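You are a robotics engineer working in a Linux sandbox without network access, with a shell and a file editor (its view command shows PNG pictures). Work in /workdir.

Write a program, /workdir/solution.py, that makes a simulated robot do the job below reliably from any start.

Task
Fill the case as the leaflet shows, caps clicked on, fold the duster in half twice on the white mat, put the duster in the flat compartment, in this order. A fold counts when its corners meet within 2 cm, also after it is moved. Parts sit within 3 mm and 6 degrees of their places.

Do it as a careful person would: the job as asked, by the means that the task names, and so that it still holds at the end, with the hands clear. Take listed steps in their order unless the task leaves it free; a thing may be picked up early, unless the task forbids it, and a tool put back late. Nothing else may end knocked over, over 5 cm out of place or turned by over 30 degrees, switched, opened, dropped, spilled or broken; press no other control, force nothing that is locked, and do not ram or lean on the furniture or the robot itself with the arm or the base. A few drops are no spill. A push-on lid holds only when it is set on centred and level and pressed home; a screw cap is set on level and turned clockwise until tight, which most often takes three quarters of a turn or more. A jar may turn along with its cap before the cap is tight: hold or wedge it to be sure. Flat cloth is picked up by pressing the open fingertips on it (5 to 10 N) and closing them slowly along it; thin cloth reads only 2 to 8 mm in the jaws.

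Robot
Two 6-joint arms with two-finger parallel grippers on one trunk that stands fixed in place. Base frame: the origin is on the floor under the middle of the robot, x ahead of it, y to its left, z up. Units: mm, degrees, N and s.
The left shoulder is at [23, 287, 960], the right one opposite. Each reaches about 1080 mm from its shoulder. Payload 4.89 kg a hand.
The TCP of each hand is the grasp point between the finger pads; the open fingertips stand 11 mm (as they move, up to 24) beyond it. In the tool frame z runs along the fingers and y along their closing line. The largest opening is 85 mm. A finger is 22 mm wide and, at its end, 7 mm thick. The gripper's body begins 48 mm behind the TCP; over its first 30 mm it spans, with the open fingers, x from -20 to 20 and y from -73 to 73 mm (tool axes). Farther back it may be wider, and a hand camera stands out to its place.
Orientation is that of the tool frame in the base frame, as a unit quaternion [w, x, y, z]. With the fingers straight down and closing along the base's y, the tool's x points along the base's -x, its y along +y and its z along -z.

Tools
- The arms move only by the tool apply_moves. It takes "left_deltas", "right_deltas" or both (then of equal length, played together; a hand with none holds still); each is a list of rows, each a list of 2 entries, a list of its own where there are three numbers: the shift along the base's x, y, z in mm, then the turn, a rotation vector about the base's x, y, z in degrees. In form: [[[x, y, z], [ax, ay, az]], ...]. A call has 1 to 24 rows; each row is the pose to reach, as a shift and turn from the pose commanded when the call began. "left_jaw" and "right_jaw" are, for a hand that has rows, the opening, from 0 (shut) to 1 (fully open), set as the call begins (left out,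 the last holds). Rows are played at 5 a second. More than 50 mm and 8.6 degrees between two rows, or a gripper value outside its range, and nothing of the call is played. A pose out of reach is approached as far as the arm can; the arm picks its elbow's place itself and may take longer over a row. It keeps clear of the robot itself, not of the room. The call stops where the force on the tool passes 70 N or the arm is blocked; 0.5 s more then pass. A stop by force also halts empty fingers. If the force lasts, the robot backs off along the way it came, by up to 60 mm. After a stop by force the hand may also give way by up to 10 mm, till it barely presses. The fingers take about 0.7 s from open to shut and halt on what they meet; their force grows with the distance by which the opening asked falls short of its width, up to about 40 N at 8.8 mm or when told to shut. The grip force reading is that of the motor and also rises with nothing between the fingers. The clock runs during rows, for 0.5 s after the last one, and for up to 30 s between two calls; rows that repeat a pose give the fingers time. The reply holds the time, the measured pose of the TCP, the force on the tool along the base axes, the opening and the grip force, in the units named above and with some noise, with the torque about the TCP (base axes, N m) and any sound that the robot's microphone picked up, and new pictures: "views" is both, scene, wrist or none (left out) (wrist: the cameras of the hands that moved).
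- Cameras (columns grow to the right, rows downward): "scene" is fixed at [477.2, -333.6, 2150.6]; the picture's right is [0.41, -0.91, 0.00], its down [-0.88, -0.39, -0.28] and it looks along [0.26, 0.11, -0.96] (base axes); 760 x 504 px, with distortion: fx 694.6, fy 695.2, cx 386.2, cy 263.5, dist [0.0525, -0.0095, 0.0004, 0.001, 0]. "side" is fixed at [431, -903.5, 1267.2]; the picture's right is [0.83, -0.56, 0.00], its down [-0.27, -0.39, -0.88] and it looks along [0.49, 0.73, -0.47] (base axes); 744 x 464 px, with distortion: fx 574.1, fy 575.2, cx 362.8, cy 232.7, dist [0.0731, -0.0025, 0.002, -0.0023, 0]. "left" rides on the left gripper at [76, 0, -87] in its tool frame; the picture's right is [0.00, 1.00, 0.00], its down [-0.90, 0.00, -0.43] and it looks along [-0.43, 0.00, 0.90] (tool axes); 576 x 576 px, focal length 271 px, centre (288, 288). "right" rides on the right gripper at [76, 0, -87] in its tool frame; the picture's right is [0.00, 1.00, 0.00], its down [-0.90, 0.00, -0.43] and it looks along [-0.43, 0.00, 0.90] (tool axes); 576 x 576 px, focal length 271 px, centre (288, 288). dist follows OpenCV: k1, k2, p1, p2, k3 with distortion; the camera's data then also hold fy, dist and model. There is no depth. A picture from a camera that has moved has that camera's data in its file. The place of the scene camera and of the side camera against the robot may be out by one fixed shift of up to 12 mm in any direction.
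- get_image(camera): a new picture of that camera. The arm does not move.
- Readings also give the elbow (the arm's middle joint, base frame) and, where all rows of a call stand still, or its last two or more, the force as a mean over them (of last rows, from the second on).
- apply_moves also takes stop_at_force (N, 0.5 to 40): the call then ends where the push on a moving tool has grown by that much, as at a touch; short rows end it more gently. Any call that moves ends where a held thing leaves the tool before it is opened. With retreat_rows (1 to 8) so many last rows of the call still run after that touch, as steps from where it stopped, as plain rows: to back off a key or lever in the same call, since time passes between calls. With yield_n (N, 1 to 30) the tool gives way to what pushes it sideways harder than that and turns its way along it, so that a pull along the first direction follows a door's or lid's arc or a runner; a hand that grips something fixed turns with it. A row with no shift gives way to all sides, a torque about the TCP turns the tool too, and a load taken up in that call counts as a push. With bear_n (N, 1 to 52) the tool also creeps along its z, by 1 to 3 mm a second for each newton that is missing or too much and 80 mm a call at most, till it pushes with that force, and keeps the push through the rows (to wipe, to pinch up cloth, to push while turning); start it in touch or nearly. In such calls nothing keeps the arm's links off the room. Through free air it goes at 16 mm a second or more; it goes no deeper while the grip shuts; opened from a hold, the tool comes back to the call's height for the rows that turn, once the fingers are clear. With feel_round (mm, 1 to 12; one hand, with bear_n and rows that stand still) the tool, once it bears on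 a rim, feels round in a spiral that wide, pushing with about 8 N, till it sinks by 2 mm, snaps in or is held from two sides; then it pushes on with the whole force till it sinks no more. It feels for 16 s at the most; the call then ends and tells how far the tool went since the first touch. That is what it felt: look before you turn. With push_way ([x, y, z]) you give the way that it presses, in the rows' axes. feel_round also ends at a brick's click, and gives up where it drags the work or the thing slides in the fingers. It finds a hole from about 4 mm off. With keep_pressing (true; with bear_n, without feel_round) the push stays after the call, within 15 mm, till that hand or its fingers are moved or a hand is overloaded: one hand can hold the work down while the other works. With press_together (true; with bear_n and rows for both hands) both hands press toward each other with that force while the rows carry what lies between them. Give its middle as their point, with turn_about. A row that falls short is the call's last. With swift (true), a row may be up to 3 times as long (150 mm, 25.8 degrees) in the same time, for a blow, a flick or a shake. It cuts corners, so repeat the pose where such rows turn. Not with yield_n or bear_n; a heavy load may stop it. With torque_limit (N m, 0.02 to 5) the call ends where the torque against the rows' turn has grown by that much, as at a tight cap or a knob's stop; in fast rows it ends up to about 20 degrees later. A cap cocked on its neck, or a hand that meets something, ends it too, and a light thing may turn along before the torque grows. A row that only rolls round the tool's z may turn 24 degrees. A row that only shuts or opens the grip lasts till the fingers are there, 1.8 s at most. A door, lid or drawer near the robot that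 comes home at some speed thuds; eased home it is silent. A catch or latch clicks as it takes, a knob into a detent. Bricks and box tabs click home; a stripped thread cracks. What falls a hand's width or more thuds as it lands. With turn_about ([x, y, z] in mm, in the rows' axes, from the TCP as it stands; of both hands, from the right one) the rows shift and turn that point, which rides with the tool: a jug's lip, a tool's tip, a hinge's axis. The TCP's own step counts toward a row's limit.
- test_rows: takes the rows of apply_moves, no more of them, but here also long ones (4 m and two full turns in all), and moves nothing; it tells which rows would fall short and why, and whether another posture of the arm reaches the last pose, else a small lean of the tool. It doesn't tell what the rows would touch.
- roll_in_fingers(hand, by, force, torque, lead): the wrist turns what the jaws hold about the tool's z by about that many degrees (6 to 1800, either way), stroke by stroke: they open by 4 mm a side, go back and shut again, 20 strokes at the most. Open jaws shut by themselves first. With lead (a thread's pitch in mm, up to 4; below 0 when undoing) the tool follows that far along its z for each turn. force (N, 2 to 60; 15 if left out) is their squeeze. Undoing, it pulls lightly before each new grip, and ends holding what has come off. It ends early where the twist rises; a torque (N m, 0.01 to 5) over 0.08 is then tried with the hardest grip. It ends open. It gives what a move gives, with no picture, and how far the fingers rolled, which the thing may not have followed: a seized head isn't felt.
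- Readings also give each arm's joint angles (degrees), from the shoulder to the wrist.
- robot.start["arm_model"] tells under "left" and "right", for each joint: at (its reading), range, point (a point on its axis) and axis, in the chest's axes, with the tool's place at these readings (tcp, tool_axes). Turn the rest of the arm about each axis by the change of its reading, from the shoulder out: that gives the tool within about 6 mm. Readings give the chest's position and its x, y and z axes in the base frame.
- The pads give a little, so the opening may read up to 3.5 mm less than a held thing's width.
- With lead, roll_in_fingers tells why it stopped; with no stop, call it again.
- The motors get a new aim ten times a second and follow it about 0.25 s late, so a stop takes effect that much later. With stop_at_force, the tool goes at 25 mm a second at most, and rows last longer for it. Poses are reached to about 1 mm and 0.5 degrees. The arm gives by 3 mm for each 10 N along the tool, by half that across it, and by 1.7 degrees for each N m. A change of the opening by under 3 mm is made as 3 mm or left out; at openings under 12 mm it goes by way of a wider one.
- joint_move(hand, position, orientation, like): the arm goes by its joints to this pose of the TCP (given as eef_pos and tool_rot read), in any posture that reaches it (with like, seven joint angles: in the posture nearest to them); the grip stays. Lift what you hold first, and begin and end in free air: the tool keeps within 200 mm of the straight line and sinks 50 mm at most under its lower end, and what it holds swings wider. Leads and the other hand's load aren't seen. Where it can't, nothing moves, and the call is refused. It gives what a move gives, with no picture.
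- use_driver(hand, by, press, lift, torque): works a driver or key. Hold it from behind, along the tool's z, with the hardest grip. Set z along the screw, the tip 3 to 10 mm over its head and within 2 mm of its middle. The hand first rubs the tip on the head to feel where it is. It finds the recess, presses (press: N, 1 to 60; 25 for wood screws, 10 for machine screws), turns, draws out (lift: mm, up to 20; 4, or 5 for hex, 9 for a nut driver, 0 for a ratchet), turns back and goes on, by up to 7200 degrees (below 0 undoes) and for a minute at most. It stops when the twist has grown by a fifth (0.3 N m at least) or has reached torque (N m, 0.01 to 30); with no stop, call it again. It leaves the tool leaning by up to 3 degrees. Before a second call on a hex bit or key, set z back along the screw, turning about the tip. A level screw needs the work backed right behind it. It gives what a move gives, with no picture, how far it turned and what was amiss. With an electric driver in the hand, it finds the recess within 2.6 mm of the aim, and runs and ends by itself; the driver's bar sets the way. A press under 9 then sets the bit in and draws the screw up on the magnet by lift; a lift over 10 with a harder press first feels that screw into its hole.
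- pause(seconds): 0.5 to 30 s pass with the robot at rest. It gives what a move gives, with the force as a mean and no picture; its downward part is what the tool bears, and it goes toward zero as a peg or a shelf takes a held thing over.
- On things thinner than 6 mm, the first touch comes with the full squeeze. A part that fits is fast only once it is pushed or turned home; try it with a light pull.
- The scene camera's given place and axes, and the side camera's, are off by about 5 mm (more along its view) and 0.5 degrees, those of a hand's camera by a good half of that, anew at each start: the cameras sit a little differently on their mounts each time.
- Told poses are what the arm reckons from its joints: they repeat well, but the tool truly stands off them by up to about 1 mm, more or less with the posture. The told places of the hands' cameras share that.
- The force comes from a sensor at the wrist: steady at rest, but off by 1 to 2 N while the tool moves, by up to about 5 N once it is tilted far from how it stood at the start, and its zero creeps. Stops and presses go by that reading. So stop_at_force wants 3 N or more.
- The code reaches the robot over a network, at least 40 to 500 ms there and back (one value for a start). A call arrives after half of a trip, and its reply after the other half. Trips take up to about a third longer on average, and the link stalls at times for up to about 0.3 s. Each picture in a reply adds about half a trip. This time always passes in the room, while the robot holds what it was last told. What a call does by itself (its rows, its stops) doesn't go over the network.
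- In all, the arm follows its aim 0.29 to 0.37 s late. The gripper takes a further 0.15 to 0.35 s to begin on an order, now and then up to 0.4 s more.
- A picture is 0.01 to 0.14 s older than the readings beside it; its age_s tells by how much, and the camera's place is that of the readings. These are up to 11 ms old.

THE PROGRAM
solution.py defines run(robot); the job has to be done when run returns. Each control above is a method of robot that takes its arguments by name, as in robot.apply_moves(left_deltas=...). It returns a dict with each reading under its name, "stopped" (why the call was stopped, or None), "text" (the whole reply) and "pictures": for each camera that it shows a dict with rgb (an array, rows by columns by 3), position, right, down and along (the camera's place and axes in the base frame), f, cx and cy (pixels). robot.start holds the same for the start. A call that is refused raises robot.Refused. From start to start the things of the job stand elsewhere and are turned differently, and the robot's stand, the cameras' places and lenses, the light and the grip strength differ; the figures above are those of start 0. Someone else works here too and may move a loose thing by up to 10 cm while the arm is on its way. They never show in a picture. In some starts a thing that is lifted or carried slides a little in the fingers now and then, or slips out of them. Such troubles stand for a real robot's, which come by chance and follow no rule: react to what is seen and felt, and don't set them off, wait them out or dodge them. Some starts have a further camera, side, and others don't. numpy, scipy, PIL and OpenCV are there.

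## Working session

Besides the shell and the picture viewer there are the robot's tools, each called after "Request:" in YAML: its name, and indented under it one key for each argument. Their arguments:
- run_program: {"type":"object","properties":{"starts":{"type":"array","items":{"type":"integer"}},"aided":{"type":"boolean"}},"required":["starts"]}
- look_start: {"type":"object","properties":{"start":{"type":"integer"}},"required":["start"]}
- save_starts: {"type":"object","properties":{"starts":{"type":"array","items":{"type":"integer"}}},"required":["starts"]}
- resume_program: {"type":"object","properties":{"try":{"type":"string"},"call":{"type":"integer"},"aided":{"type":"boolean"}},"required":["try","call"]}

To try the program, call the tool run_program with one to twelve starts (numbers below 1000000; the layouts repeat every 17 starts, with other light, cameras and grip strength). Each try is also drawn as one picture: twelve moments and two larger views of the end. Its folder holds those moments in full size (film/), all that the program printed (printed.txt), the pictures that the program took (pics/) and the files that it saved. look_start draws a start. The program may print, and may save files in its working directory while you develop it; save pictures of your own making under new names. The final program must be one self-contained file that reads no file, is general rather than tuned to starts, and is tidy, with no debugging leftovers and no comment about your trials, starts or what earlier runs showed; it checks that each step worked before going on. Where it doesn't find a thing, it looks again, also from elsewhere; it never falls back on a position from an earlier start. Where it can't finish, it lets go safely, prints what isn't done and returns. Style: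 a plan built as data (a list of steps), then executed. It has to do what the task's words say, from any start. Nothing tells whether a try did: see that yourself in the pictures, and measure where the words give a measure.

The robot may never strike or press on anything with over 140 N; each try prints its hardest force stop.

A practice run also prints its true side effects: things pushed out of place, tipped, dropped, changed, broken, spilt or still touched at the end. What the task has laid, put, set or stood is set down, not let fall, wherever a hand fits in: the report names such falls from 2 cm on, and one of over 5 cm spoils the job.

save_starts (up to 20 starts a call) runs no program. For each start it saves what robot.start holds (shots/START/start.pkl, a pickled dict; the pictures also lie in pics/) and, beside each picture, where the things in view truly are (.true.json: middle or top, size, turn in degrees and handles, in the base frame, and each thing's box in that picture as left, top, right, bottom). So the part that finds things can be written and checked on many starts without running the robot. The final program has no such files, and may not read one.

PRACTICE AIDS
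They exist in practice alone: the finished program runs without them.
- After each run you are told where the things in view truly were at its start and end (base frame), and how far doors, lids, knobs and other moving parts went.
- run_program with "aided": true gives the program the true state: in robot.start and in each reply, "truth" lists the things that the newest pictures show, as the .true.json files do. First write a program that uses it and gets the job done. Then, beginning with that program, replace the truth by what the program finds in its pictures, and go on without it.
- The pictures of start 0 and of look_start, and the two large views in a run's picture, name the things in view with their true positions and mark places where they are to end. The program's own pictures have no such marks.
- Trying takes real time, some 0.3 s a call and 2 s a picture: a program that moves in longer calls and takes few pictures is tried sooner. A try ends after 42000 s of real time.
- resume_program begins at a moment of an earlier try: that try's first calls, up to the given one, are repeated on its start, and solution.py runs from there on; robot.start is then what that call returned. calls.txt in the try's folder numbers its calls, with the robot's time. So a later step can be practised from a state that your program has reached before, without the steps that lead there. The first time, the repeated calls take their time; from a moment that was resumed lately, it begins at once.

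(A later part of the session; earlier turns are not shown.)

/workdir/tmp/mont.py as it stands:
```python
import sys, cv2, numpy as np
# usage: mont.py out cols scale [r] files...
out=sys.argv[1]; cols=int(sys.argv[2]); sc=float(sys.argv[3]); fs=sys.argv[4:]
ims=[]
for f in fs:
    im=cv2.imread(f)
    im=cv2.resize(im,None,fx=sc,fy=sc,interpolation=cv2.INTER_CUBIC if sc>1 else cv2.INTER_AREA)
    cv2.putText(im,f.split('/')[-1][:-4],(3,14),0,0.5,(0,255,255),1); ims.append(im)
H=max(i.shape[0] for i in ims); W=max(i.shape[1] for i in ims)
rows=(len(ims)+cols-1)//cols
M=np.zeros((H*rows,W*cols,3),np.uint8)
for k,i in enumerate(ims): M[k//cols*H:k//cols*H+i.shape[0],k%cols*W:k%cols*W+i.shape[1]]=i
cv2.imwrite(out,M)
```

View /workdir/tmp/a.png

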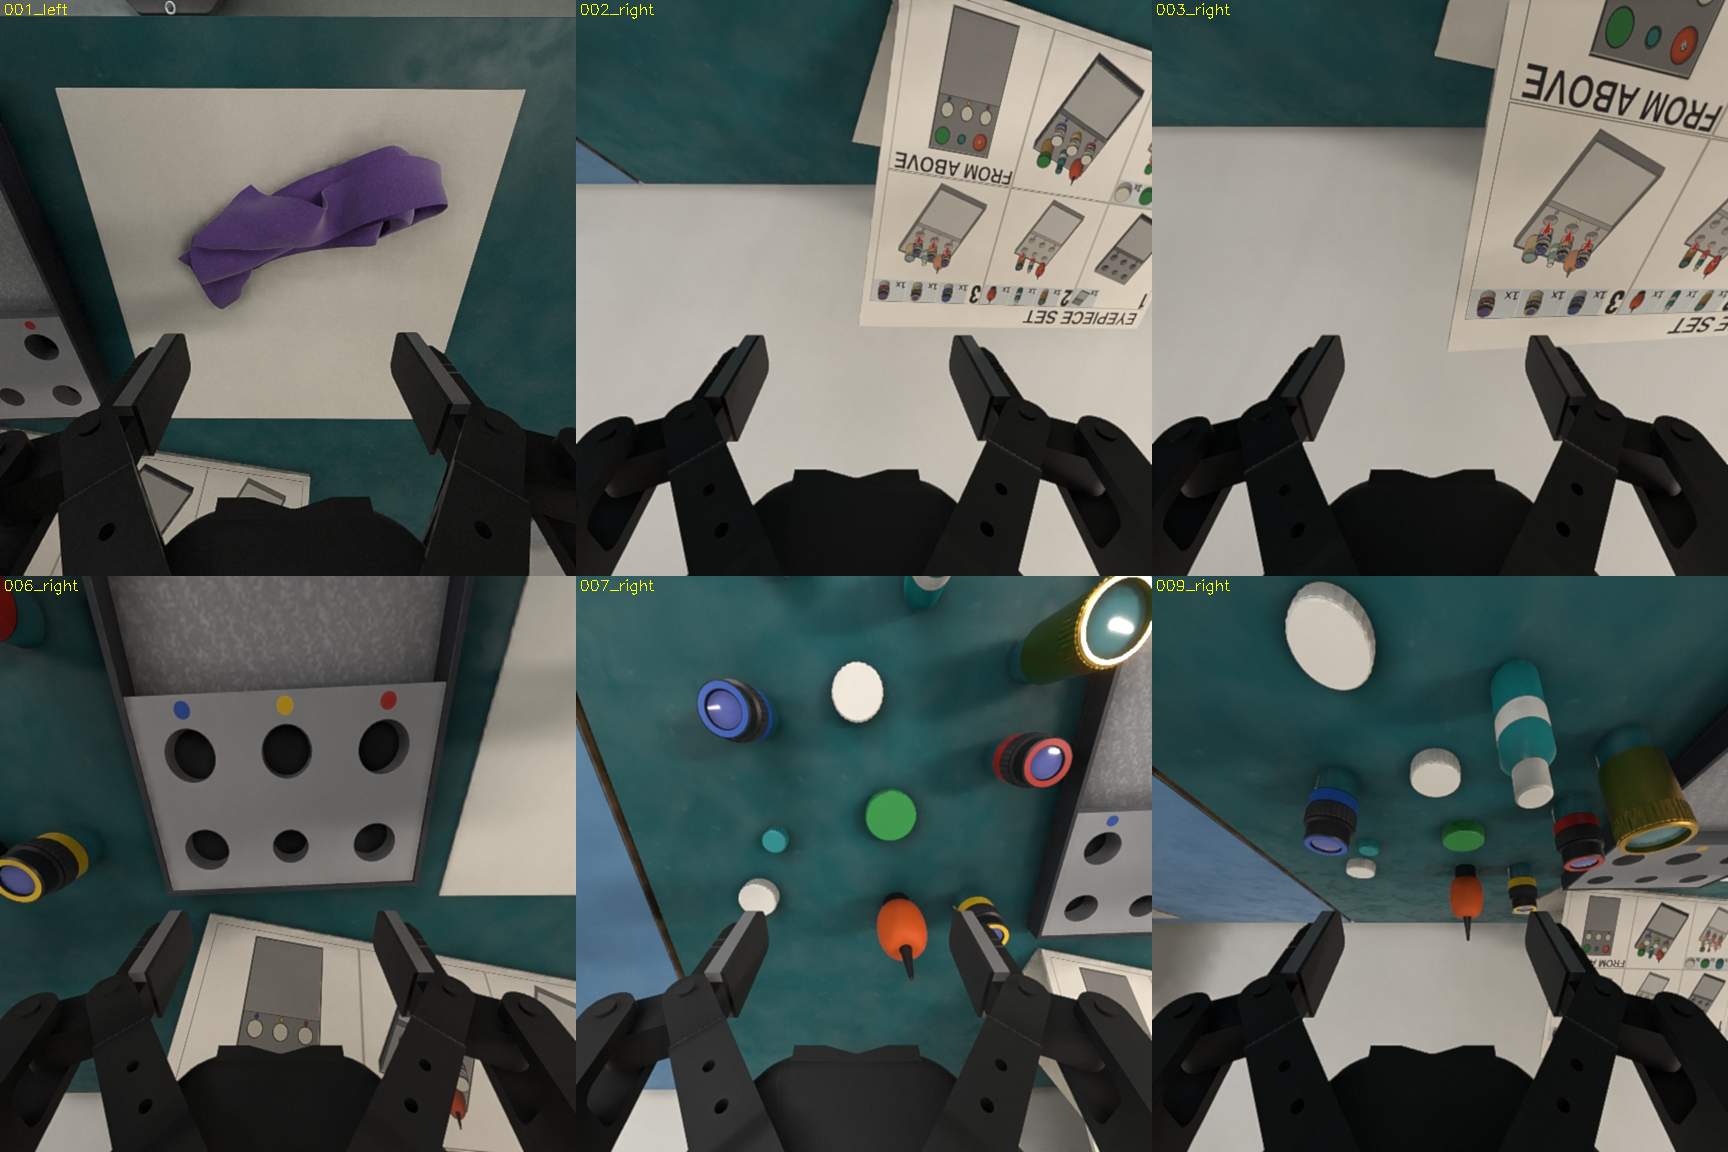

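View /workdir/tmp/b.png

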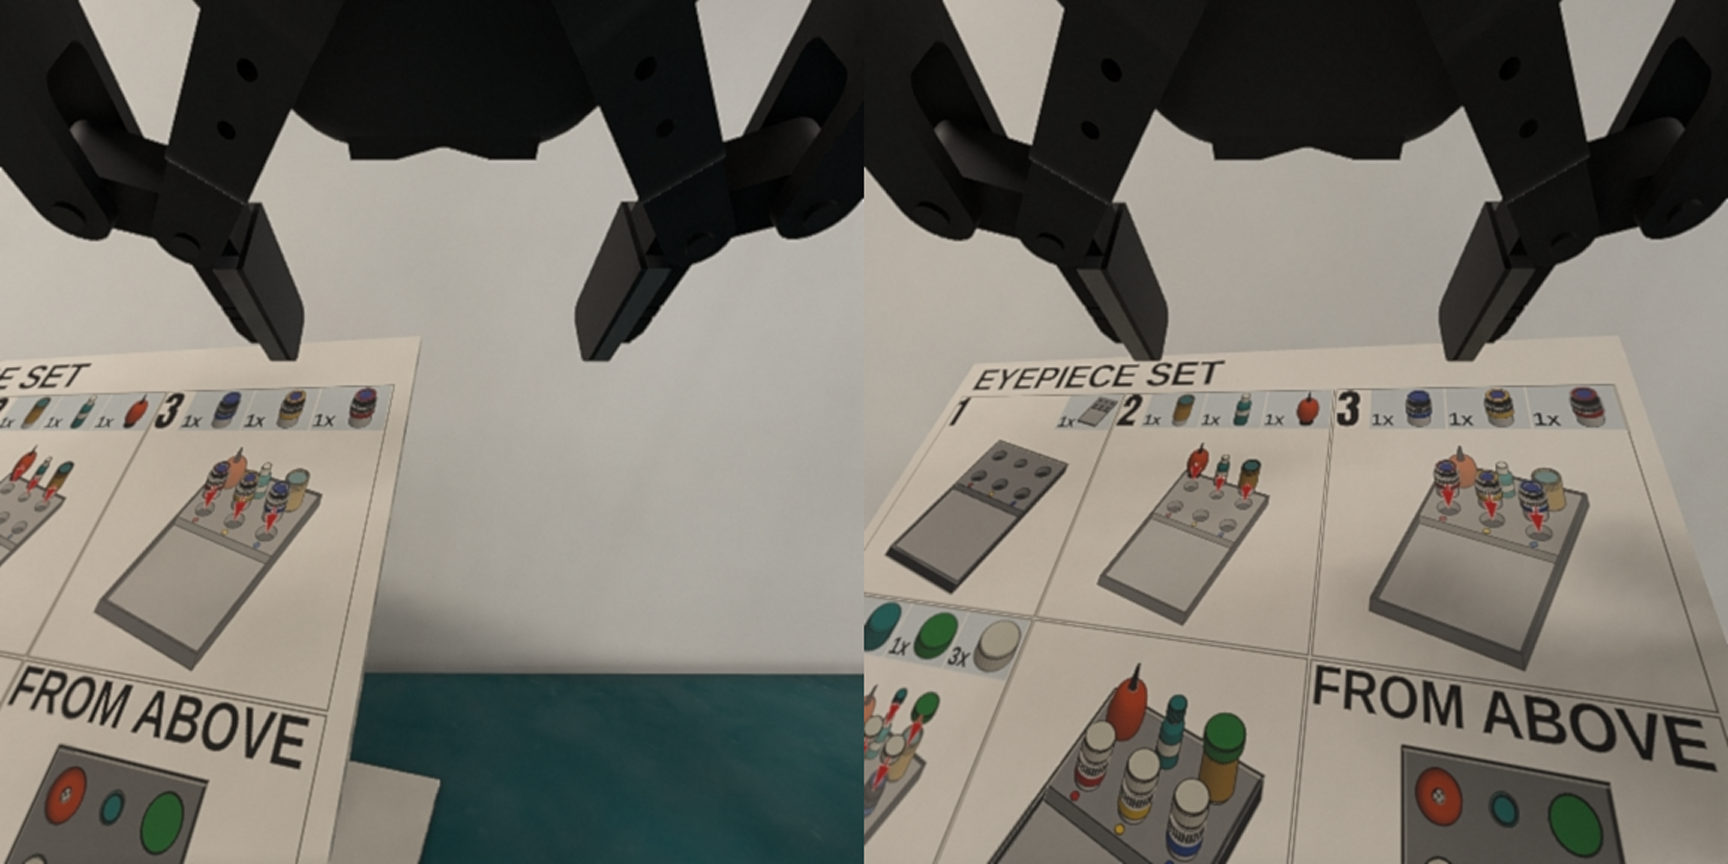

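```bash
cd /workdir; cat > tmp/cams.py <<'E'
import pickle, numpy as np, cv2
from scipy.spatial.transform import Rotation as Rot
ims=[]
for i in range(17):
    s=pickle.load(open(f'shots/{i}/start.pkl','rb'))
    o=[]
    for h in ('left','right'):
        p=s['pictures'][h]; q=s[h+'_tool_rot']; R=Rot.from_quat([*q[1:],q[0]]).as_matrix()
        o.append(str((R.T@(p['position']-np.array(s[h+'_eef_pos']))).round(1))+str((R.T@p['along']).round(3))+str((R.T@p['right']).round(3))+str(p['f'])+str('dist' in p))
        if i<8: ims.append(p['rgb'][300:,:,::-1])
    print(i,*o)
cv2.imwrite('tmp/a.png',cv2.resize(np.vstack([np.hstack(ims[k:k+4]) for k in range(0,16,4)]),None,fx=.6,fy=.6,interpolation=cv2.INTER_AREA))
a=cv2.imread('runs/002_start1/pics/001_left.png')[120:330,160:470]
cv2.imwrite('tmp/b.png',cv2.resize(np.clip(a*1.6,0,255).astype(np.uint8),None,fx=4,fy=4,interpolation=cv2.INTER_CUBIC))
E
python3 tmp/cams.py; cat runs/002_start1/pics/001_left.json
```

```text
0 [ 76.   -0.2 -86. ][-0.43  -0.     0.903][0.    1.    0.001]271.1False [ 76.8   0.3 -87.1][-0.429 -0.     0.903][-0.  1.  0.]271.1False
1 [ 76.3  -0.1 -86.4][-0.428  0.     0.904][0.001 1.    0.   ]271.1False [ 75.5  -0.2 -87.2][-0.43   0.     0.903][-0.001  1.    -0.001]271.1False
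2 [ 76.6   0.5 -86.3][-0.429 -0.002  0.903][-0.002  1.     0.002]271.1False [ 76.3  -0.9 -87.3][-0.429 -0.002  0.903][-0.002  1.     0.001]271.1False
3 [ 76.3   0.3 -86.2][-0.431 -0.001  0.902][0.    1.    0.001]271.1False [ 76.5  -0.6 -87. ][-0.431 -0.002  0.902][0.002 1.    0.003]271.1False
4 [ 76.6  -0.1 -85.9][-0.429 -0.     0.903][0. 1. 0.]271.1False [ 75.5   0.4 -87.1][-0.429 -0.     0.903][0. 1. 0.]271.1False
5 [ 75.7   0.1 -85.8][-0.431  0.     0.902][-0.001  1.    -0.001]271.1False [ 77.2  -0.2 -87. ][-0.431 -0.001  0.902][-0.001  1.     0.   ]271.1False
6 [ 76.5   0.2 -86.6][-0.43  -0.     0.903][-0.001  1.     0.   ]271.1False [ 76.4  -0.7 -86.6][-0.43  -0.     0.903][-0.  1.  0.]271.1False
7 [ 76.6   0.5 -86.4][-0.429 -0.     0.903][-0.  1.  0.]271.1False [ 76.6  -1.  -87. ][-0.43  -0.     0.903][-0.  1.  0.]271.1False
8 [ 76.5   0.4 -86. ][-0.431 -0.     0.902][-0.001  1.     0.   ]271.1False [ 76.   -0.7 -87.2][-0.43   0.     0.903][ 0.  1. -0.]271.1False
9 [ 76.5   0.5 -86.2][-0.43   0.001  0.903][-0.     1.    -0.001]271.1False [ 76.3  -0.8 -87.1][-0.43   0.     0.903][-0.001  1.    -0.001]271.1False
10 [ 76.4   0.1 -86.4][-0.429 -0.001  0.903][-0.002  1.     0.   ]271.1False [ 76.5  -0.7 -87.1][-0.43  -0.001  0.903][-0.001  1.     0.   ]271.1False
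11 [ 76.5  -0.3 -86. ][-0.43   0.     0.903][ 0.  1. -0.]271.1False [ 75.6   0.4 -87. ][-0.431  0.001  0.902][ 0.     1.    -0.001]271.1False
12 [ 75.9  -0.2 -86. ][-0.431 -0.002  0.903][-0.001  1.     0.002]271.1False [ 76.6   0.7 -86.8][-0.431 -0.001  0.902][0.    1.    0.001]271.1False
13 [ 76.2  -0.5 -86.3][-0.432 -0.     0.902][0. 1. 0.]271.1False [ 75.9   0.3 -87.1][-0.432  0.001  0.902][ 0.  1. -0.]271.1False
14 [ 75.9   0.1 -86.4][-0.431 -0.     0.902][0. 1. 0.]271.1False [ 76.8   0.5 -87.3][-0.431 -0.     0.902][-0.  1. -0.]271.1False
15 [ 76.4  -0.4 -86.2][-0.43   0.     0.903][-0.001  1.    -0.001]271.1False [ 76.4   1.1 -87. ][-0.43  -0.     0.903][-0.002  1.    -0.   ]271.1False
16 [ 76.2  -0.3 -86.4][-0.43  -0.     0.903][-0.001  1.     0.   ]271.1False [ 76.8   0.6 -87. ][-0.43  -0.     0.903][-0.001  1.    -0.   ]271.1False
{"position": [562.0, 299.8, 986.7], "right": [-0.0025, 1.0, -0.0005], "down": [0.9036, 0.0025, 0.4283], "along": [0.4283, 0.0007, -0.9036], "f": 271.1, "cx": 288.0, "cy": 288.0, "age_s": 0.03}
```

View /workdir/tmp/a.png

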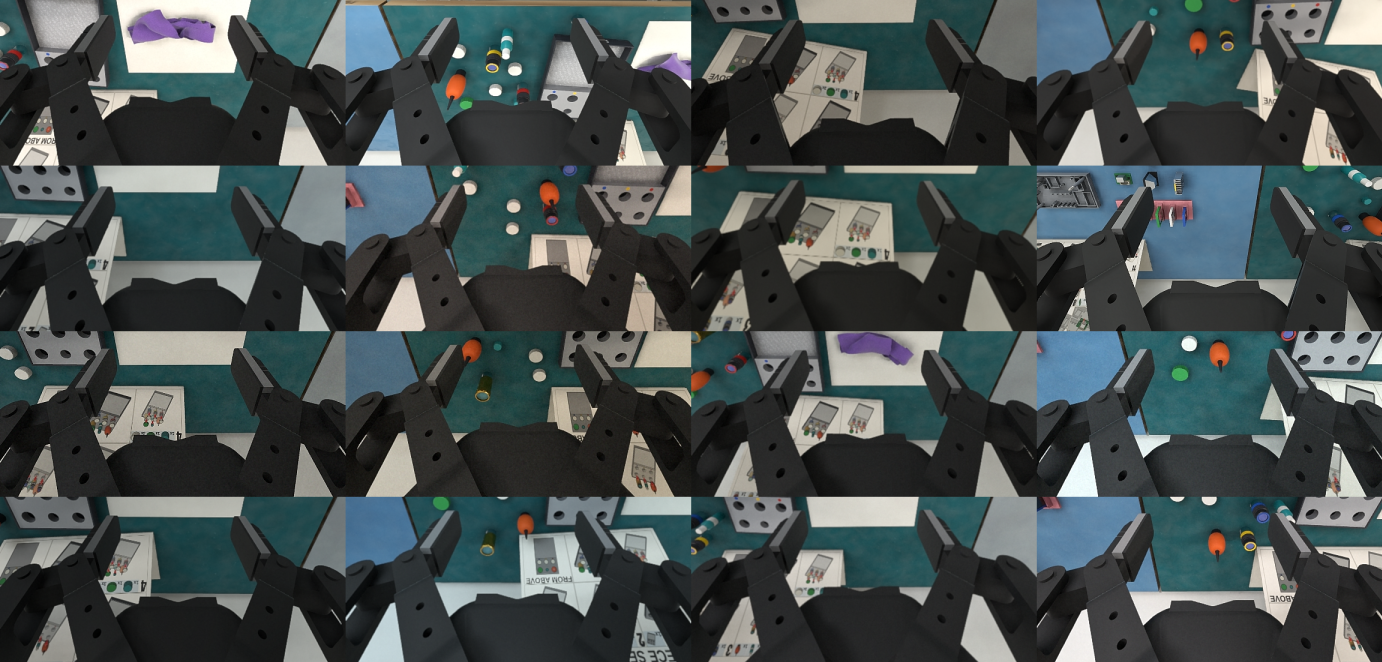

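View /workdir/tmp/b.png

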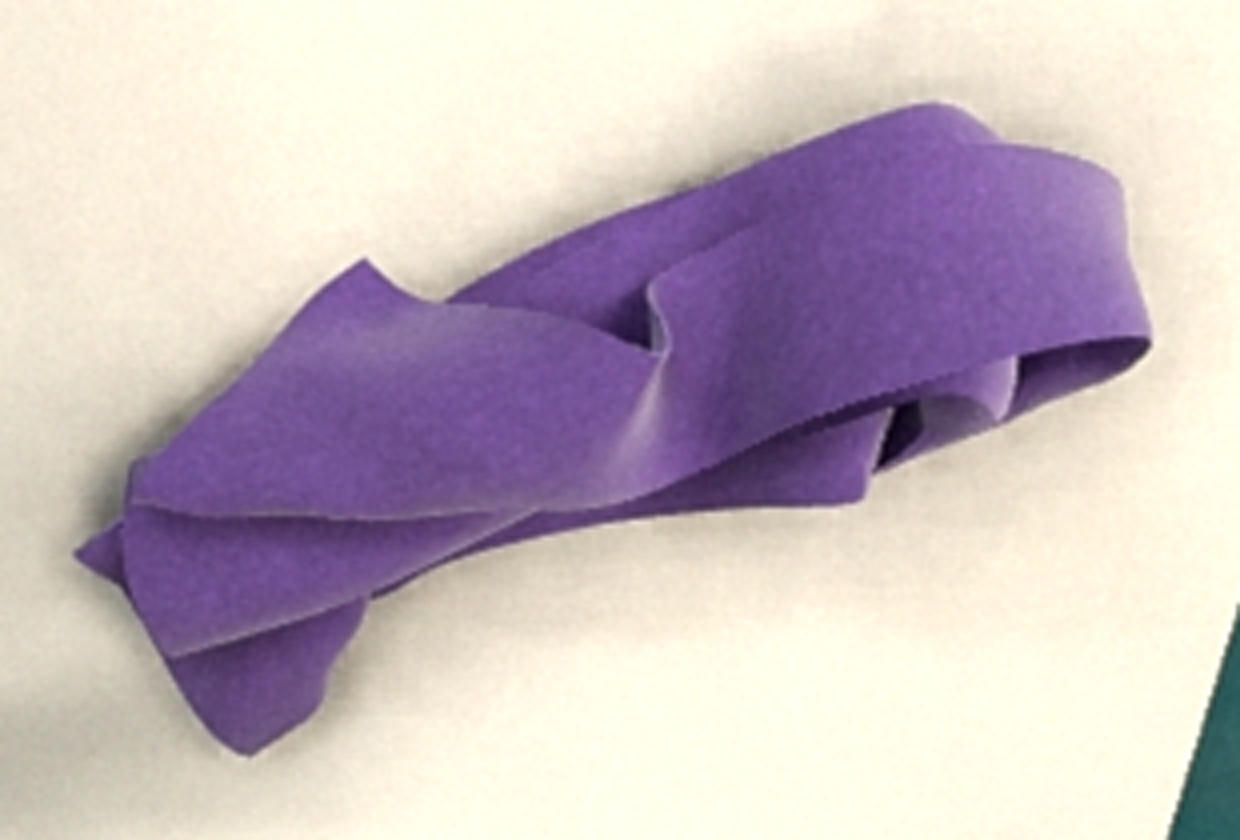

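```bash
mkdir -p /workdir/src /workdir/exp; cd /workdir
cat > exp/lib0.py <<'E'
import time
import numpy as np, cv2
from scipy.spatial.transform import Rotation as Rot, Slerp
DOWN=Rot.from_quat([0,1,0,0])
def rot(q): return Rot.from_quat([q[1],q[2],q[3],q[0]])
def tool(yaw=0,pitch=0,roll=0):
    return Rot.from_euler('z',yaw,degrees=True)*Rot.from_euler('y',-pitch,degrees=True)*Rot.from_euler('x',roll,degrees=True)*DOWN
V=lambda *a: np.array(a,float)
class Rig:
    def __init__(s,robot):
        s.robot=robot; s.r=robot.start; s.cmd={}; s.truth=s.r.get('truth'); s.n=0
        for h in('left','right'): s.sync(h)
    def pos(s,h): return np.array(s.r[h+'_eef_pos'])
    def ori(s,h): return rot(s.r[h+'_tool_rot'])
    def force(s,h): return np.array(s.r[h+'_contact_force'])
    def gap(s,h): return s.r[h+'_finger_gap']
    def sync(s,h): s.cmd[h]=(s.pos(h),s.ori(h))
    def take(s,r):
        s.n+=1
        if 't' in r and 'left_eef_pos' in r: s.r=r
        if r.get('truth'): s.truth=r['truth']
        return r
    def thing(s,name): return [t for t in s.truth if t['name']==name][0]
    def corners(s): return np.array(s.thing('duster')['own_corners'])
    def log(s,tag):
        d=s.thing('duster') if s.truth else {}
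        print('#%d'%s.n,tag,'t=%.1f'%s.r['t'],*['%s %s F%s g%.1f/%.0f'%(h[0],s.pos(h),s.force(h),s.gap(h),s.r[h+'_gripper_force']) for h in('left','right')],'stop:',s.r['stopped'],np.array(d.get('own_corners',[])).astype(int).tolist(),d.get('lies_open'),flush=True)
    def extra(s):
        return [l for l in s.r['text'].split('\n') if not l.startswith(('left_','right_','chest','t:','left joints','right joints'))]
    def move(s,left=None,right=None,step=45,turn=8,jaw=None,views='none',hold=0,**kw):
        paths={}
        for h,p in(('left',left),('right',right)):
            if p is None: continue
            if isinstance(p,tuple): p=[p]
            cur=s.cmd[h]; full=[cur]
            for q,R in p: full.append((full[-1][0] if q is None else np.array(q,float),full[-1][1] if R is None else R))
            paths[h]=full
        rows={h:[] for h in paths}
        for k in range(1,len(next(iter(paths.values())))):
            n=1
            for f in paths.values():
                n=max(n,int(np.ceil(np.linalg.norm(f[k][0]-f[k-1][0])/step)),int(np.ceil(np.degrees((f[k][1]*f[k-1][1].inv()).magnitude())/turn)))
            for h,f in paths.items():
                w=(f[k][1]*f[k-1][1].inv()).as_rotvec()
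                rows[h]+=[(f[k-1][0]+(f[k][0]-f[k-1][0])*i/n,Rot.from_rotvec(w*i/n)*f[k-1][1]) for i in range(1,n+1)]
        for h in rows: rows[h]+=[rows[h][-1]]*hold
        N=len(next(iter(rows.values())))
        for a in range(0,N,24):
            args=dict(kw)
            for h in rows:
                p0,R0=s.cmd[h]
                args[h+'_deltas']=[[(p-p0).tolist(),(R*R0.inv()).as_rotvec(degrees=True).tolist()] for p,R in rows[h][a:a+24]]
                j=jaw.get(h) if isinstance(jaw,dict) else jaw
                if j is not None: args[h+'_jaw']=min(1.0,j/85)
            if a+24>=N and views!='none': args['views']=views
            r=s.take(s.robot.apply_moves(**args))
            for h in rows:
                s.cmd[h]=rows[h][a:a+24][-1]
                if r['stopped'] or 'bear_n' in kw: s.sync(h)
                elif np.linalg.norm(s.cmd[h][0]-s.pos(h))>8: print('   short',h,s.cmd[h][0]-s.pos(h),s.extra()); s.sync(h)
            if r['stopped']: break
        return r
    def go(s,h,p=None,R=None,**kw): return s.move(**{h:(p,R)},**kw)
    def by(s,h,d,**kw): return s.go(h,s.cmd[h][0]+V(*d),**kw)
    def snap(s,cam): return s.take(s.robot.get_image(camera=cam))['pictures'][cam]
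    def pause(s,t): return s.take(s.robot.pause(seconds=t))
E
cat > exp/e1.py <<'E'
def run(robot):
    g=Rig(robot); t0=time.time()
    g.log('start')
    d=g.thing('duster'); c=np.array(d['centre'])
    g.move(left=([c[0],c[1],850],tool(90)),right=([660,-80,960],tool(90,60)),jaw=60); g.log('above')
    g.go('left',[c[0],c[1],775]); g.log('low')
    g.go('left',[c[0],c[1],750],stop_at_force=6,step=5); g.log('touch'); print(g.extra())
    g.go('left',jaw=0,bear_n=6,hold=5,views='wrist'); g.log('pinch'); print(g.extra())
    g.go('left',[690,300,1100],step=30); g.log('lift')
    g.pause(1); g.log('pause'); g.snap('right'); g.log('snap');g.snap('left')
    g.go('left',None,tool(0)); g.snap('right'); g.log('turned')
    g.go('left',None,tool(-90)); g.snap('right'); g.log('turned')
    g.go('left',[690,190,1020],tool(0)); g.log('x')
    g.go('left',[690,460,775],step=25,views='both'); g.log('laid')
    g.go('left',jaw=60,hold=3); g.log('open')
    g.go('left',[690,460,900]); g.go('left',[690,300,950],views='both'); g.log('end')
    print('real',time.time()-t0)
E
cat exp/lib0.py exp/e1.py > solution.py
```

```text
(no output)
```

Request:
run_program:
  starts: [1]
  aided: true

```text
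start 1: the program ran to its end; ended at 40 s after 17 calls; force stops 0; side effects: none; picture: runs/003_start1/film.png
truly, at the start (base frame, mm): eyepiece case middle [679.0, -10.0, 752.0], turned -88.0 degrees; red eyepiece middle [665.0, -167.0, 771.0], turned -5.0 degrees; yellow eyepiece middle [810.0, -174.0, 771.0], turned 110.0 degrees; blue eyepiece middle [635.0, -371.0, 771.0], turned -83.0 degrees; brass extender tube middle [597.0, -161.0, 779.0], turned 17.0 degrees; lens fluid bottle middle [556.0, -246.0, 780.0], turned -95.0 degrees; orange dust blower middle [814.0, -251.0, 791.0], turned -73.0 degrees; white eye cap middle [802.0, -395.0, 747.0], turned -50.0 degrees; white eye cap middle [620.0, -291.0, 747.0], turned -146.0 degrees; white eye cap middle [533.0, -339.0, 747.0], turned -59.0 degrees; green tube cap middle [714.0, -262.0, 747.0], turned -122.0 degrees; teal bottle cap middle [738.0, -369.0, 747.0], turned -68.0 degrees; duster middle [609.0, 322.0, 758.0], its own corners [[568.0, 380.0, 743.0], [611.0, 316.0, 743.0], [703.0, 233.0, 743.0], [585.0, 268.0, 743.0]], 19% lying open; white mat top [690.0, 300.0, 742.0], turned -90.0 degrees; flat compartment top [613.0, -13.0, 745.0], turned -88.0 degrees
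truly, at the end (base frame, mm): eyepiece case middle [679.0, -10.0, 752.0], turned -88.0 degrees; red eyepiece middle [665.0, -167.0, 771.0], turned -5.0 degrees; yellow eyepiece middle [810.0, -174.0, 771.0], turned 110.0 degrees; blue eyepiece middle [635.0, -371.0, 771.0], turned -83.0 degrees; brass extender tube middle [597.0, -161.0, 779.0], turned 17.0 degrees; lens fluid bottle middle [556.0, -246.0, 780.0], turned -95.0 degrees; orange dust blower middle [814.0, -251.0, 791.0], turned -73.0 degrees; white eye cap middle [802.0, -395.0, 747.0], turned -50.0 degrees; white eye cap middle [620.0, -291.0, 747.0], turned -146.0 degrees; white eye cap middle [533.0, -339.0, 747.0], turned -59.0 degrees; green tube cap middle [714.0, -262.0, 747.0], turned -122.0 degrees; teal bottle cap middle [738.0, -369.0, 747.0], turned -68.0 degrees; duster middle [696.0, 441.0, 757.0], its own corners [[732.0, 419.0, 742.0], [674.0, 372.0, 759.0], [688.0, 371.0, 743.0], [639.0, 478.0, 741.0]], 26% lying open; white mat top [690.0, 300.0, 742.0], turned -90.0 degrees; flat compartment top [613.0, -13.0, 745.0], turned -88.0 degrees; eyepiece leaflet middle [1019.0, 104.0, 873.0], turned -104.0 degrees
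763.2] F[0.2 0.  2.8] g60.4/1 r [660.  -80.1 960.1] F[-3.8 -3.8  1.6] g60.4/0 stop: stopped in row 5 (left hand): the force on the tool changed by as much as was asked; the commanded pose now lies on the row's line, as far along as the tool got [[568, 380, 743], [613, 318, 742], [703, 233, 743], [585, 268, 743]] 0.19
["stopped in row 5 (left hand): the force on the tool changed by as much as was asked; the commanded pose now lies on the row's line, as far along as the tool got"]
#4 pinch t=13.2 l [609.2 321.8 769.5] F[-0.7  0.7  6.8] g5.6/6 r [659.9 -80.  960.2] F[-3.6 -3.7  1.4] g60.4/0 stop: None [[568, 380, 743], [614, 317, 742], [701, 247, 743], [584, 268, 742]] 0.16
[]
#5 lift t=16.5 l [ 690.   300.2 1097.1] F[ 0.8 -0.2 -0.6] g2.6/39 r [660.2 -80.  960. ] F[-3.6 -4.   1.2] g60.4/0 stop: None [[641, 347, 984], [723, 315, 989], [706, 309, 995], [669, 248, 1067]] 0.12
#6 pause t=18.2 l [ 689.8  300.2 1097.3] F[ 0.8 -0.2 -0.6] g2.6/39 r [660.1 -80.  960.1] F[-3.8 -4.2  1.2] g60.4/0 stop: None [[643, 348, 984], [723, 315, 989], [709, 308, 995], [669, 248, 1068]] 0.13
#7 snap t=18.2 l [ 689.8  300.2 1097.3] F[ 0.8 -0.2 -0.6] g2.6/39 r [660.1 -80.  960.1] F[-3.8 -4.2  1.2] g60.4/0 stop: None [[643, 348, 984], [723, 315, 989], [709, 308, 995], [669, 248, 1068]] 0.13
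#10 turned t=22.1 l [ 690.1  299.9 1097.4] F[ 0.4 -0.1 -0.6] g2.6/39 r [660.  -80.  960.1] F[-3.7 -4.3  1.3] g60.4/0 stop: None [[733, 346, 985], [701, 267, 990], [689, 295, 991], [639, 321, 1067]] 0.12
#12 turned t=25.6 l [ 689.7  300.5 1097.2] F[-0.1 -0.5  0.1] g2.6/39 r [660.  -80.  960.1] F[-3.8 -4.3  1.3] g60.4/0 stop: None [[737, 263, 986], [656, 288, 990], [683, 302, 990], [712, 348, 1067]] 0.12
#13 x t=29.1 l [ 689.9  190.2 1017. ] F[ 0.8 -0.6 -0.3] g2.6/39 r [660.  -80.  960.1] F[-3.8 -4.1  0.7] g60.4/0 stop: None [[728, 237, 904], [701, 156, 910], [688, 188, 911], [640, 212, 987]] 0.12
#14 laid t=32.9 l [690.9 459.  776.1] F[ 0.9 -7.1 11.7] g2.6/38 r [659.9 -80.2 960.2] F[-4.3 -3.6  0.9] g60.4/0 stop: None [[732, 419, 742], [675, 373, 760], [688, 371, 743], [638, 474, 744]] 0.21
#15 open t=36.9 l [690.9 459.2 777.2] F[-0.4 -0.5  0. ] g60.7/0 r [660.  -80.  960.1] F[-4.2 -3.8  0.9] g60.4/0 stop: None [[732, 419, 742], [677, 371, 763], [688, 371, 743], [639, 478, 741]] 0.24
#17 end t=40.0 l [689.3 299.7 947.6] F[-0.1 -0.2  0.3] g60.7/0 r [660.1 -80.1 960.1] F[-3.7 -3.8  1. ] g60.4/0 stop: None [[732, 419, 742], [674, 372, 759], [688, 371, 743], [639, 478, 741]] 0.26
real 487.3561999797821
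```

```bash
cd /workdir; d=$(ls -d runs/* | tail -1); ls $d/pics | grep png | tr '\n' ' '; cat $d/printed.txt
```

```text
000_left.png 000_right.png 000_scene.png 000_side.png 005_left.png 010_right.png 011_left.png 013_right.png 016_right.png 018_left.png 018_scene.png 022_left.png 022_scene.png #0 start t=0.0 l [ 639.3  323.8 1065.3] F[0. 0. 0.] g85.1/0 r [ 587.2 -224.9 1030.8] F[0. 0. 0.] g85.1/0 stop: None [[568, 380, 743], [611, 316, 743], [703, 233, 743], [585, 268, 743]] 0.19
#1 above t=3.6 l [608.9 322.  850.3] F[-0.4 -0.2  0.7] g60.4/0 r [660.2 -80.  960. ] F[-3.4 -4.   1. ] g60.4/0 stop: None [[568, 380, 743], [611, 316, 743], [703, 233, 743], [585, 268, 743]] 0.19
#2 low t=4.8 l [609.1 321.9 775.3] F[-0.2  0.1  0.5] g60.4/0 r [659.9 -80.1 960.2] F[-3.5 -3.7  1.3] g60.4/0 stop: None [[568, 380, 743], [611, 316, 743], [703, 233, 743], [585, 268, 743]] 0.19
#3 touch t=6.4 l [609.4 321.9 763.2] F[0.2 0.  2.8] g60.4/1 r [660.  -80.1 960.1] F[-3.8 -3.8  1.6] g60.4/0 stop: stopped in row 5 (left hand): the force on the tool changed by as much as was asked; the commanded pose now lies on the row's line, as far along as the tool got [[568, 380, 743], [613, 318, 742], [703, 233, 743], [585, 268, 743]] 0.19
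["stopped in row 5 (left hand): the force on the tool changed by as much as was asked; the commanded pose now lies on the row's line, as far along as the tool got"]
#4 pinch t=13.2 l [609.2 321.8 769.5] F[-0.7  0.7  6.8] g5.6/6 r [659.9 -80.  960.2] F[-3.6 -3.7  1.4] g60.4/0 stop: None [[568, 380, 743], [614, 317, 742], [701, 247, 743], [584, 268, 742]] 0.16
[]
#5 lift t=16.5 l [ 690.   300.2 1097.1] F[ 0.8 -0.2 -0.6] g2.6/39 r [660.2 -80.  960. ] F[-3.6 -4.   1.2] g60.4/0 stop: None [[641, 347, 984], [723, 315, 989], [706, 309, 995], [669, 248, 1067]] 0.12
#6 pause t=18.2 l [ 689.8  300.2 1097.3] F[ 0.8 -0.2 -0.6] g2.6/39 r [660.1 -80.  960.1] F[-3.8 -4.2  1.2] g60.4/0 stop: None [[643, 348, 984], [723, 315, 989], [709, 308, 995], [669, 248, 1068]] 0.13
#7 snap t=18.2 l [ 689.8  300.2 1097.3] F[ 0.8 -0.2 -0.6] g2.6/39 r [660.1 -80.  960.1] F[-3.8 -4.2  1.2] g60.4/0 stop: None [[643, 348, 984], [723, 315, 989], [709, 308, 995], [669, 248, 1068]] 0.13
#10 turned t=22.1 l [ 690.1  299.9 1097.4] F[ 0.4 -0.1 -0.6] g2.6/39 r [660.  -80.  960.1] F[-3.7 -4.3  1.3] g60.4/0 stop: None [[733, 346, 985], [701, 267, 990], [689, 295, 991], [639, 321, 1067]] 0.12
#12 turned t=25.6 l [ 689.7  300.5 1097.2] F[-0.1 -0.5  0.1] g2.6/39 r [660.  -80.  960.1] F[-3.8 -4.3  1.3] g60.4/0 stop: None [[737, 263, 986], [656, 288, 990], [683, 302, 990], [712, 348, 1067]] 0.12
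#13 x t=29.1 l [ 689.9  190.2 1017. ] F[ 0.8 -0.6 -0.3] g2.6/39 r [660.  -80.  960.1] F[-3.8 -4.1  0.7] g60.4/0 stop: None [[728, 237, 904], [701, 156, 910], [688, 188, 911], [640, 212, 987]] 0.12
#14 laid t=32.9 l [690.9 459.  776.1] F[ 0.9 -7.1 11.7] g2.6/38 r [659.9 -80.2 960.2] F[-4.3 -3.6  0.9] g60.4/0 stop: None [[732, 419, 742], [675, 373, 760], [688, 371, 743], [638, 474, 744]] 0.21
#15 open t=36.9 l [690.9 459.2 777.2] F[-0.4 -0.5  0. ] g60.7/0 r [660.  -80.  960.1] F[-4.2 -3.8  0.9] g60.4/0 stop: None [[732, 419, 742], [677, 371, 763], [688, 371, 743], [639, 478, 741]] 0.24
#17 end t=40.0 l [689.3 299.7 947.6] F[-0.1 -0.2  0.3] g60.7/0 r [660.1 -80.1 960.1] F[-3.7 -3.8  1. ] g60.4/0 stop: None [[732, 419, 742], [674, 372, 759], [688, 371, 743], [639, 478, 741]] 0.26
real 487.3561999797821
```

```bash
cd /workdir/runs/003_start1/pics; python3 ../../../tmp/mont.py ../../../tmp/a.png 3 0.8 005_left.png 010_right.png 011_left.png 013_right.png 018_left.png 022_left.png; cat ../calls.txt | tr '\n' ';'
```

```text
1 3.6 s apply_moves;2 4.8 s apply_moves;3 6.4 s apply_moves;4 13.2 s apply_moves;5 16.5 s apply_moves;6 18.2 s pause;7 18.4 s get_image;8 18.8 s get_image;9 22.1 s apply_moves;10 22.3 s get_image;11 25.6 s apply_moves;12 25.8 s get_image;13 29.1 s apply_moves;14 32.9 s apply_moves;15 36.9 s apply_moves;16 38.3 s apply_moves;17 40.0 s apply_moves;
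```

View /workdir/tmp/a.png

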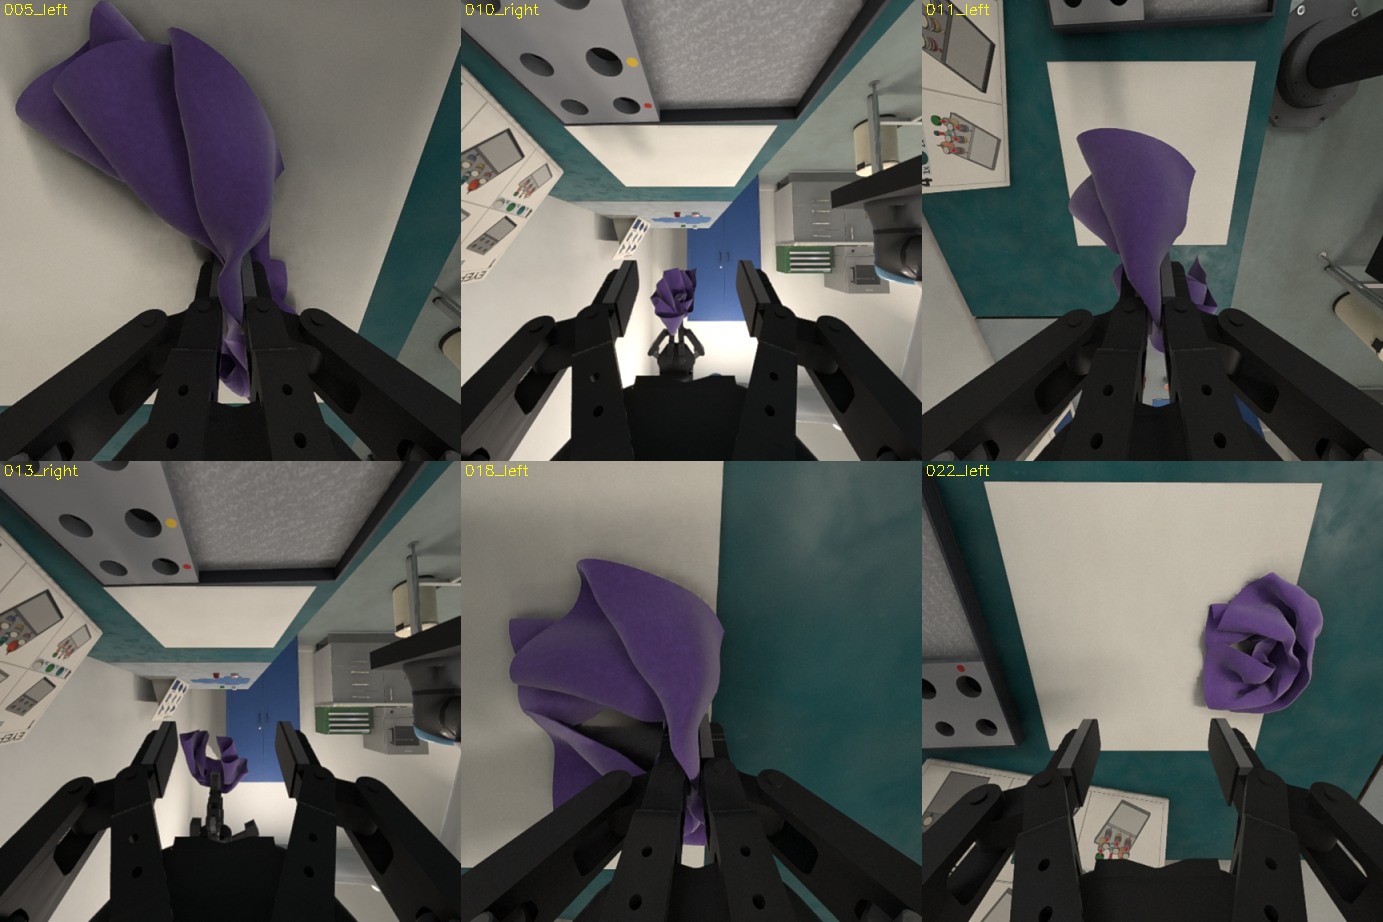

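```bash
cd /workdir; which gcc g++ cc clang tcc; python3 -m pip list 2>/dev/null | head -40; cat > exp/e2.py <<'E'
def run(robot):
    g=Rig(robot); t0=time.time()
    def log(tag):
        g.log(tag+' real %.0f'%(time.time()-t0))
    d=g.thing('duster'); c=np.array(d['centre']); m=np.array(g.thing('white mat')['top'])
    C=g.corners(); k=C[2]
    u=(c-k)[:2]; u/=np.linalg.norm(u); yaw=np.degrees(np.arctan2(u[1],u[0]))
    p=k[:2]+u*12
    g.move(left=([p[0],p[1],840],tool(yaw-180)),right=([m[0]-30,m[1]-420,930],tool(90,55)),jaw=40,views='wrist'); log('above')
    g.go('left',[p[0],p[1],772]); log('low')
    g.go('left',[p[0],p[1],750],stop_at_force=5,step=8); log('touch')
    g.go('left',jaw=0,bear_n=6,hold=1,views='wrist'); log('pinch')
    g.go('left',[m[0],m[1],1180],tool(-90),step=45,hold=3,views='wrist'); log('lift')
    g.snap('right'); 
    g.go('left',None,tool(0),views='wrist'); g.snap('right'); log('turned')
    g.move(left=[([m[0],m[1]-120,1100],None),([m[0],m[1]+200,790],None)],step=35); log('laid')
    g.go('right',[m[0]-50,m[1]-60,950],tool(0),views='both'); log('end')
E
cat exp/lib0.py exp/e2.py > solution.py
```

```text
which: no gcc in (/usr/local/sbin:/usr/local/bin:/usr/sbin:/usr/bin:/sbin:/bin)
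which: no g++ in (/usr/local/sbin:/usr/local/bin:/usr/sbin:/usr/bin:/sbin:/bin)
which: no cc in (/usr/local/sbin:/usr/local/bin:/usr/sbin:/usr/bin:/sbin:/bin)
which: no clang in (/usr/local/sbin:/usr/local/bin:/usr/sbin:/usr/bin:/sbin:/bin)
which: no tcc in (/usr/local/sbin:/usr/local/bin:/usr/sbin:/usr/bin:/sbin:/bin)
```

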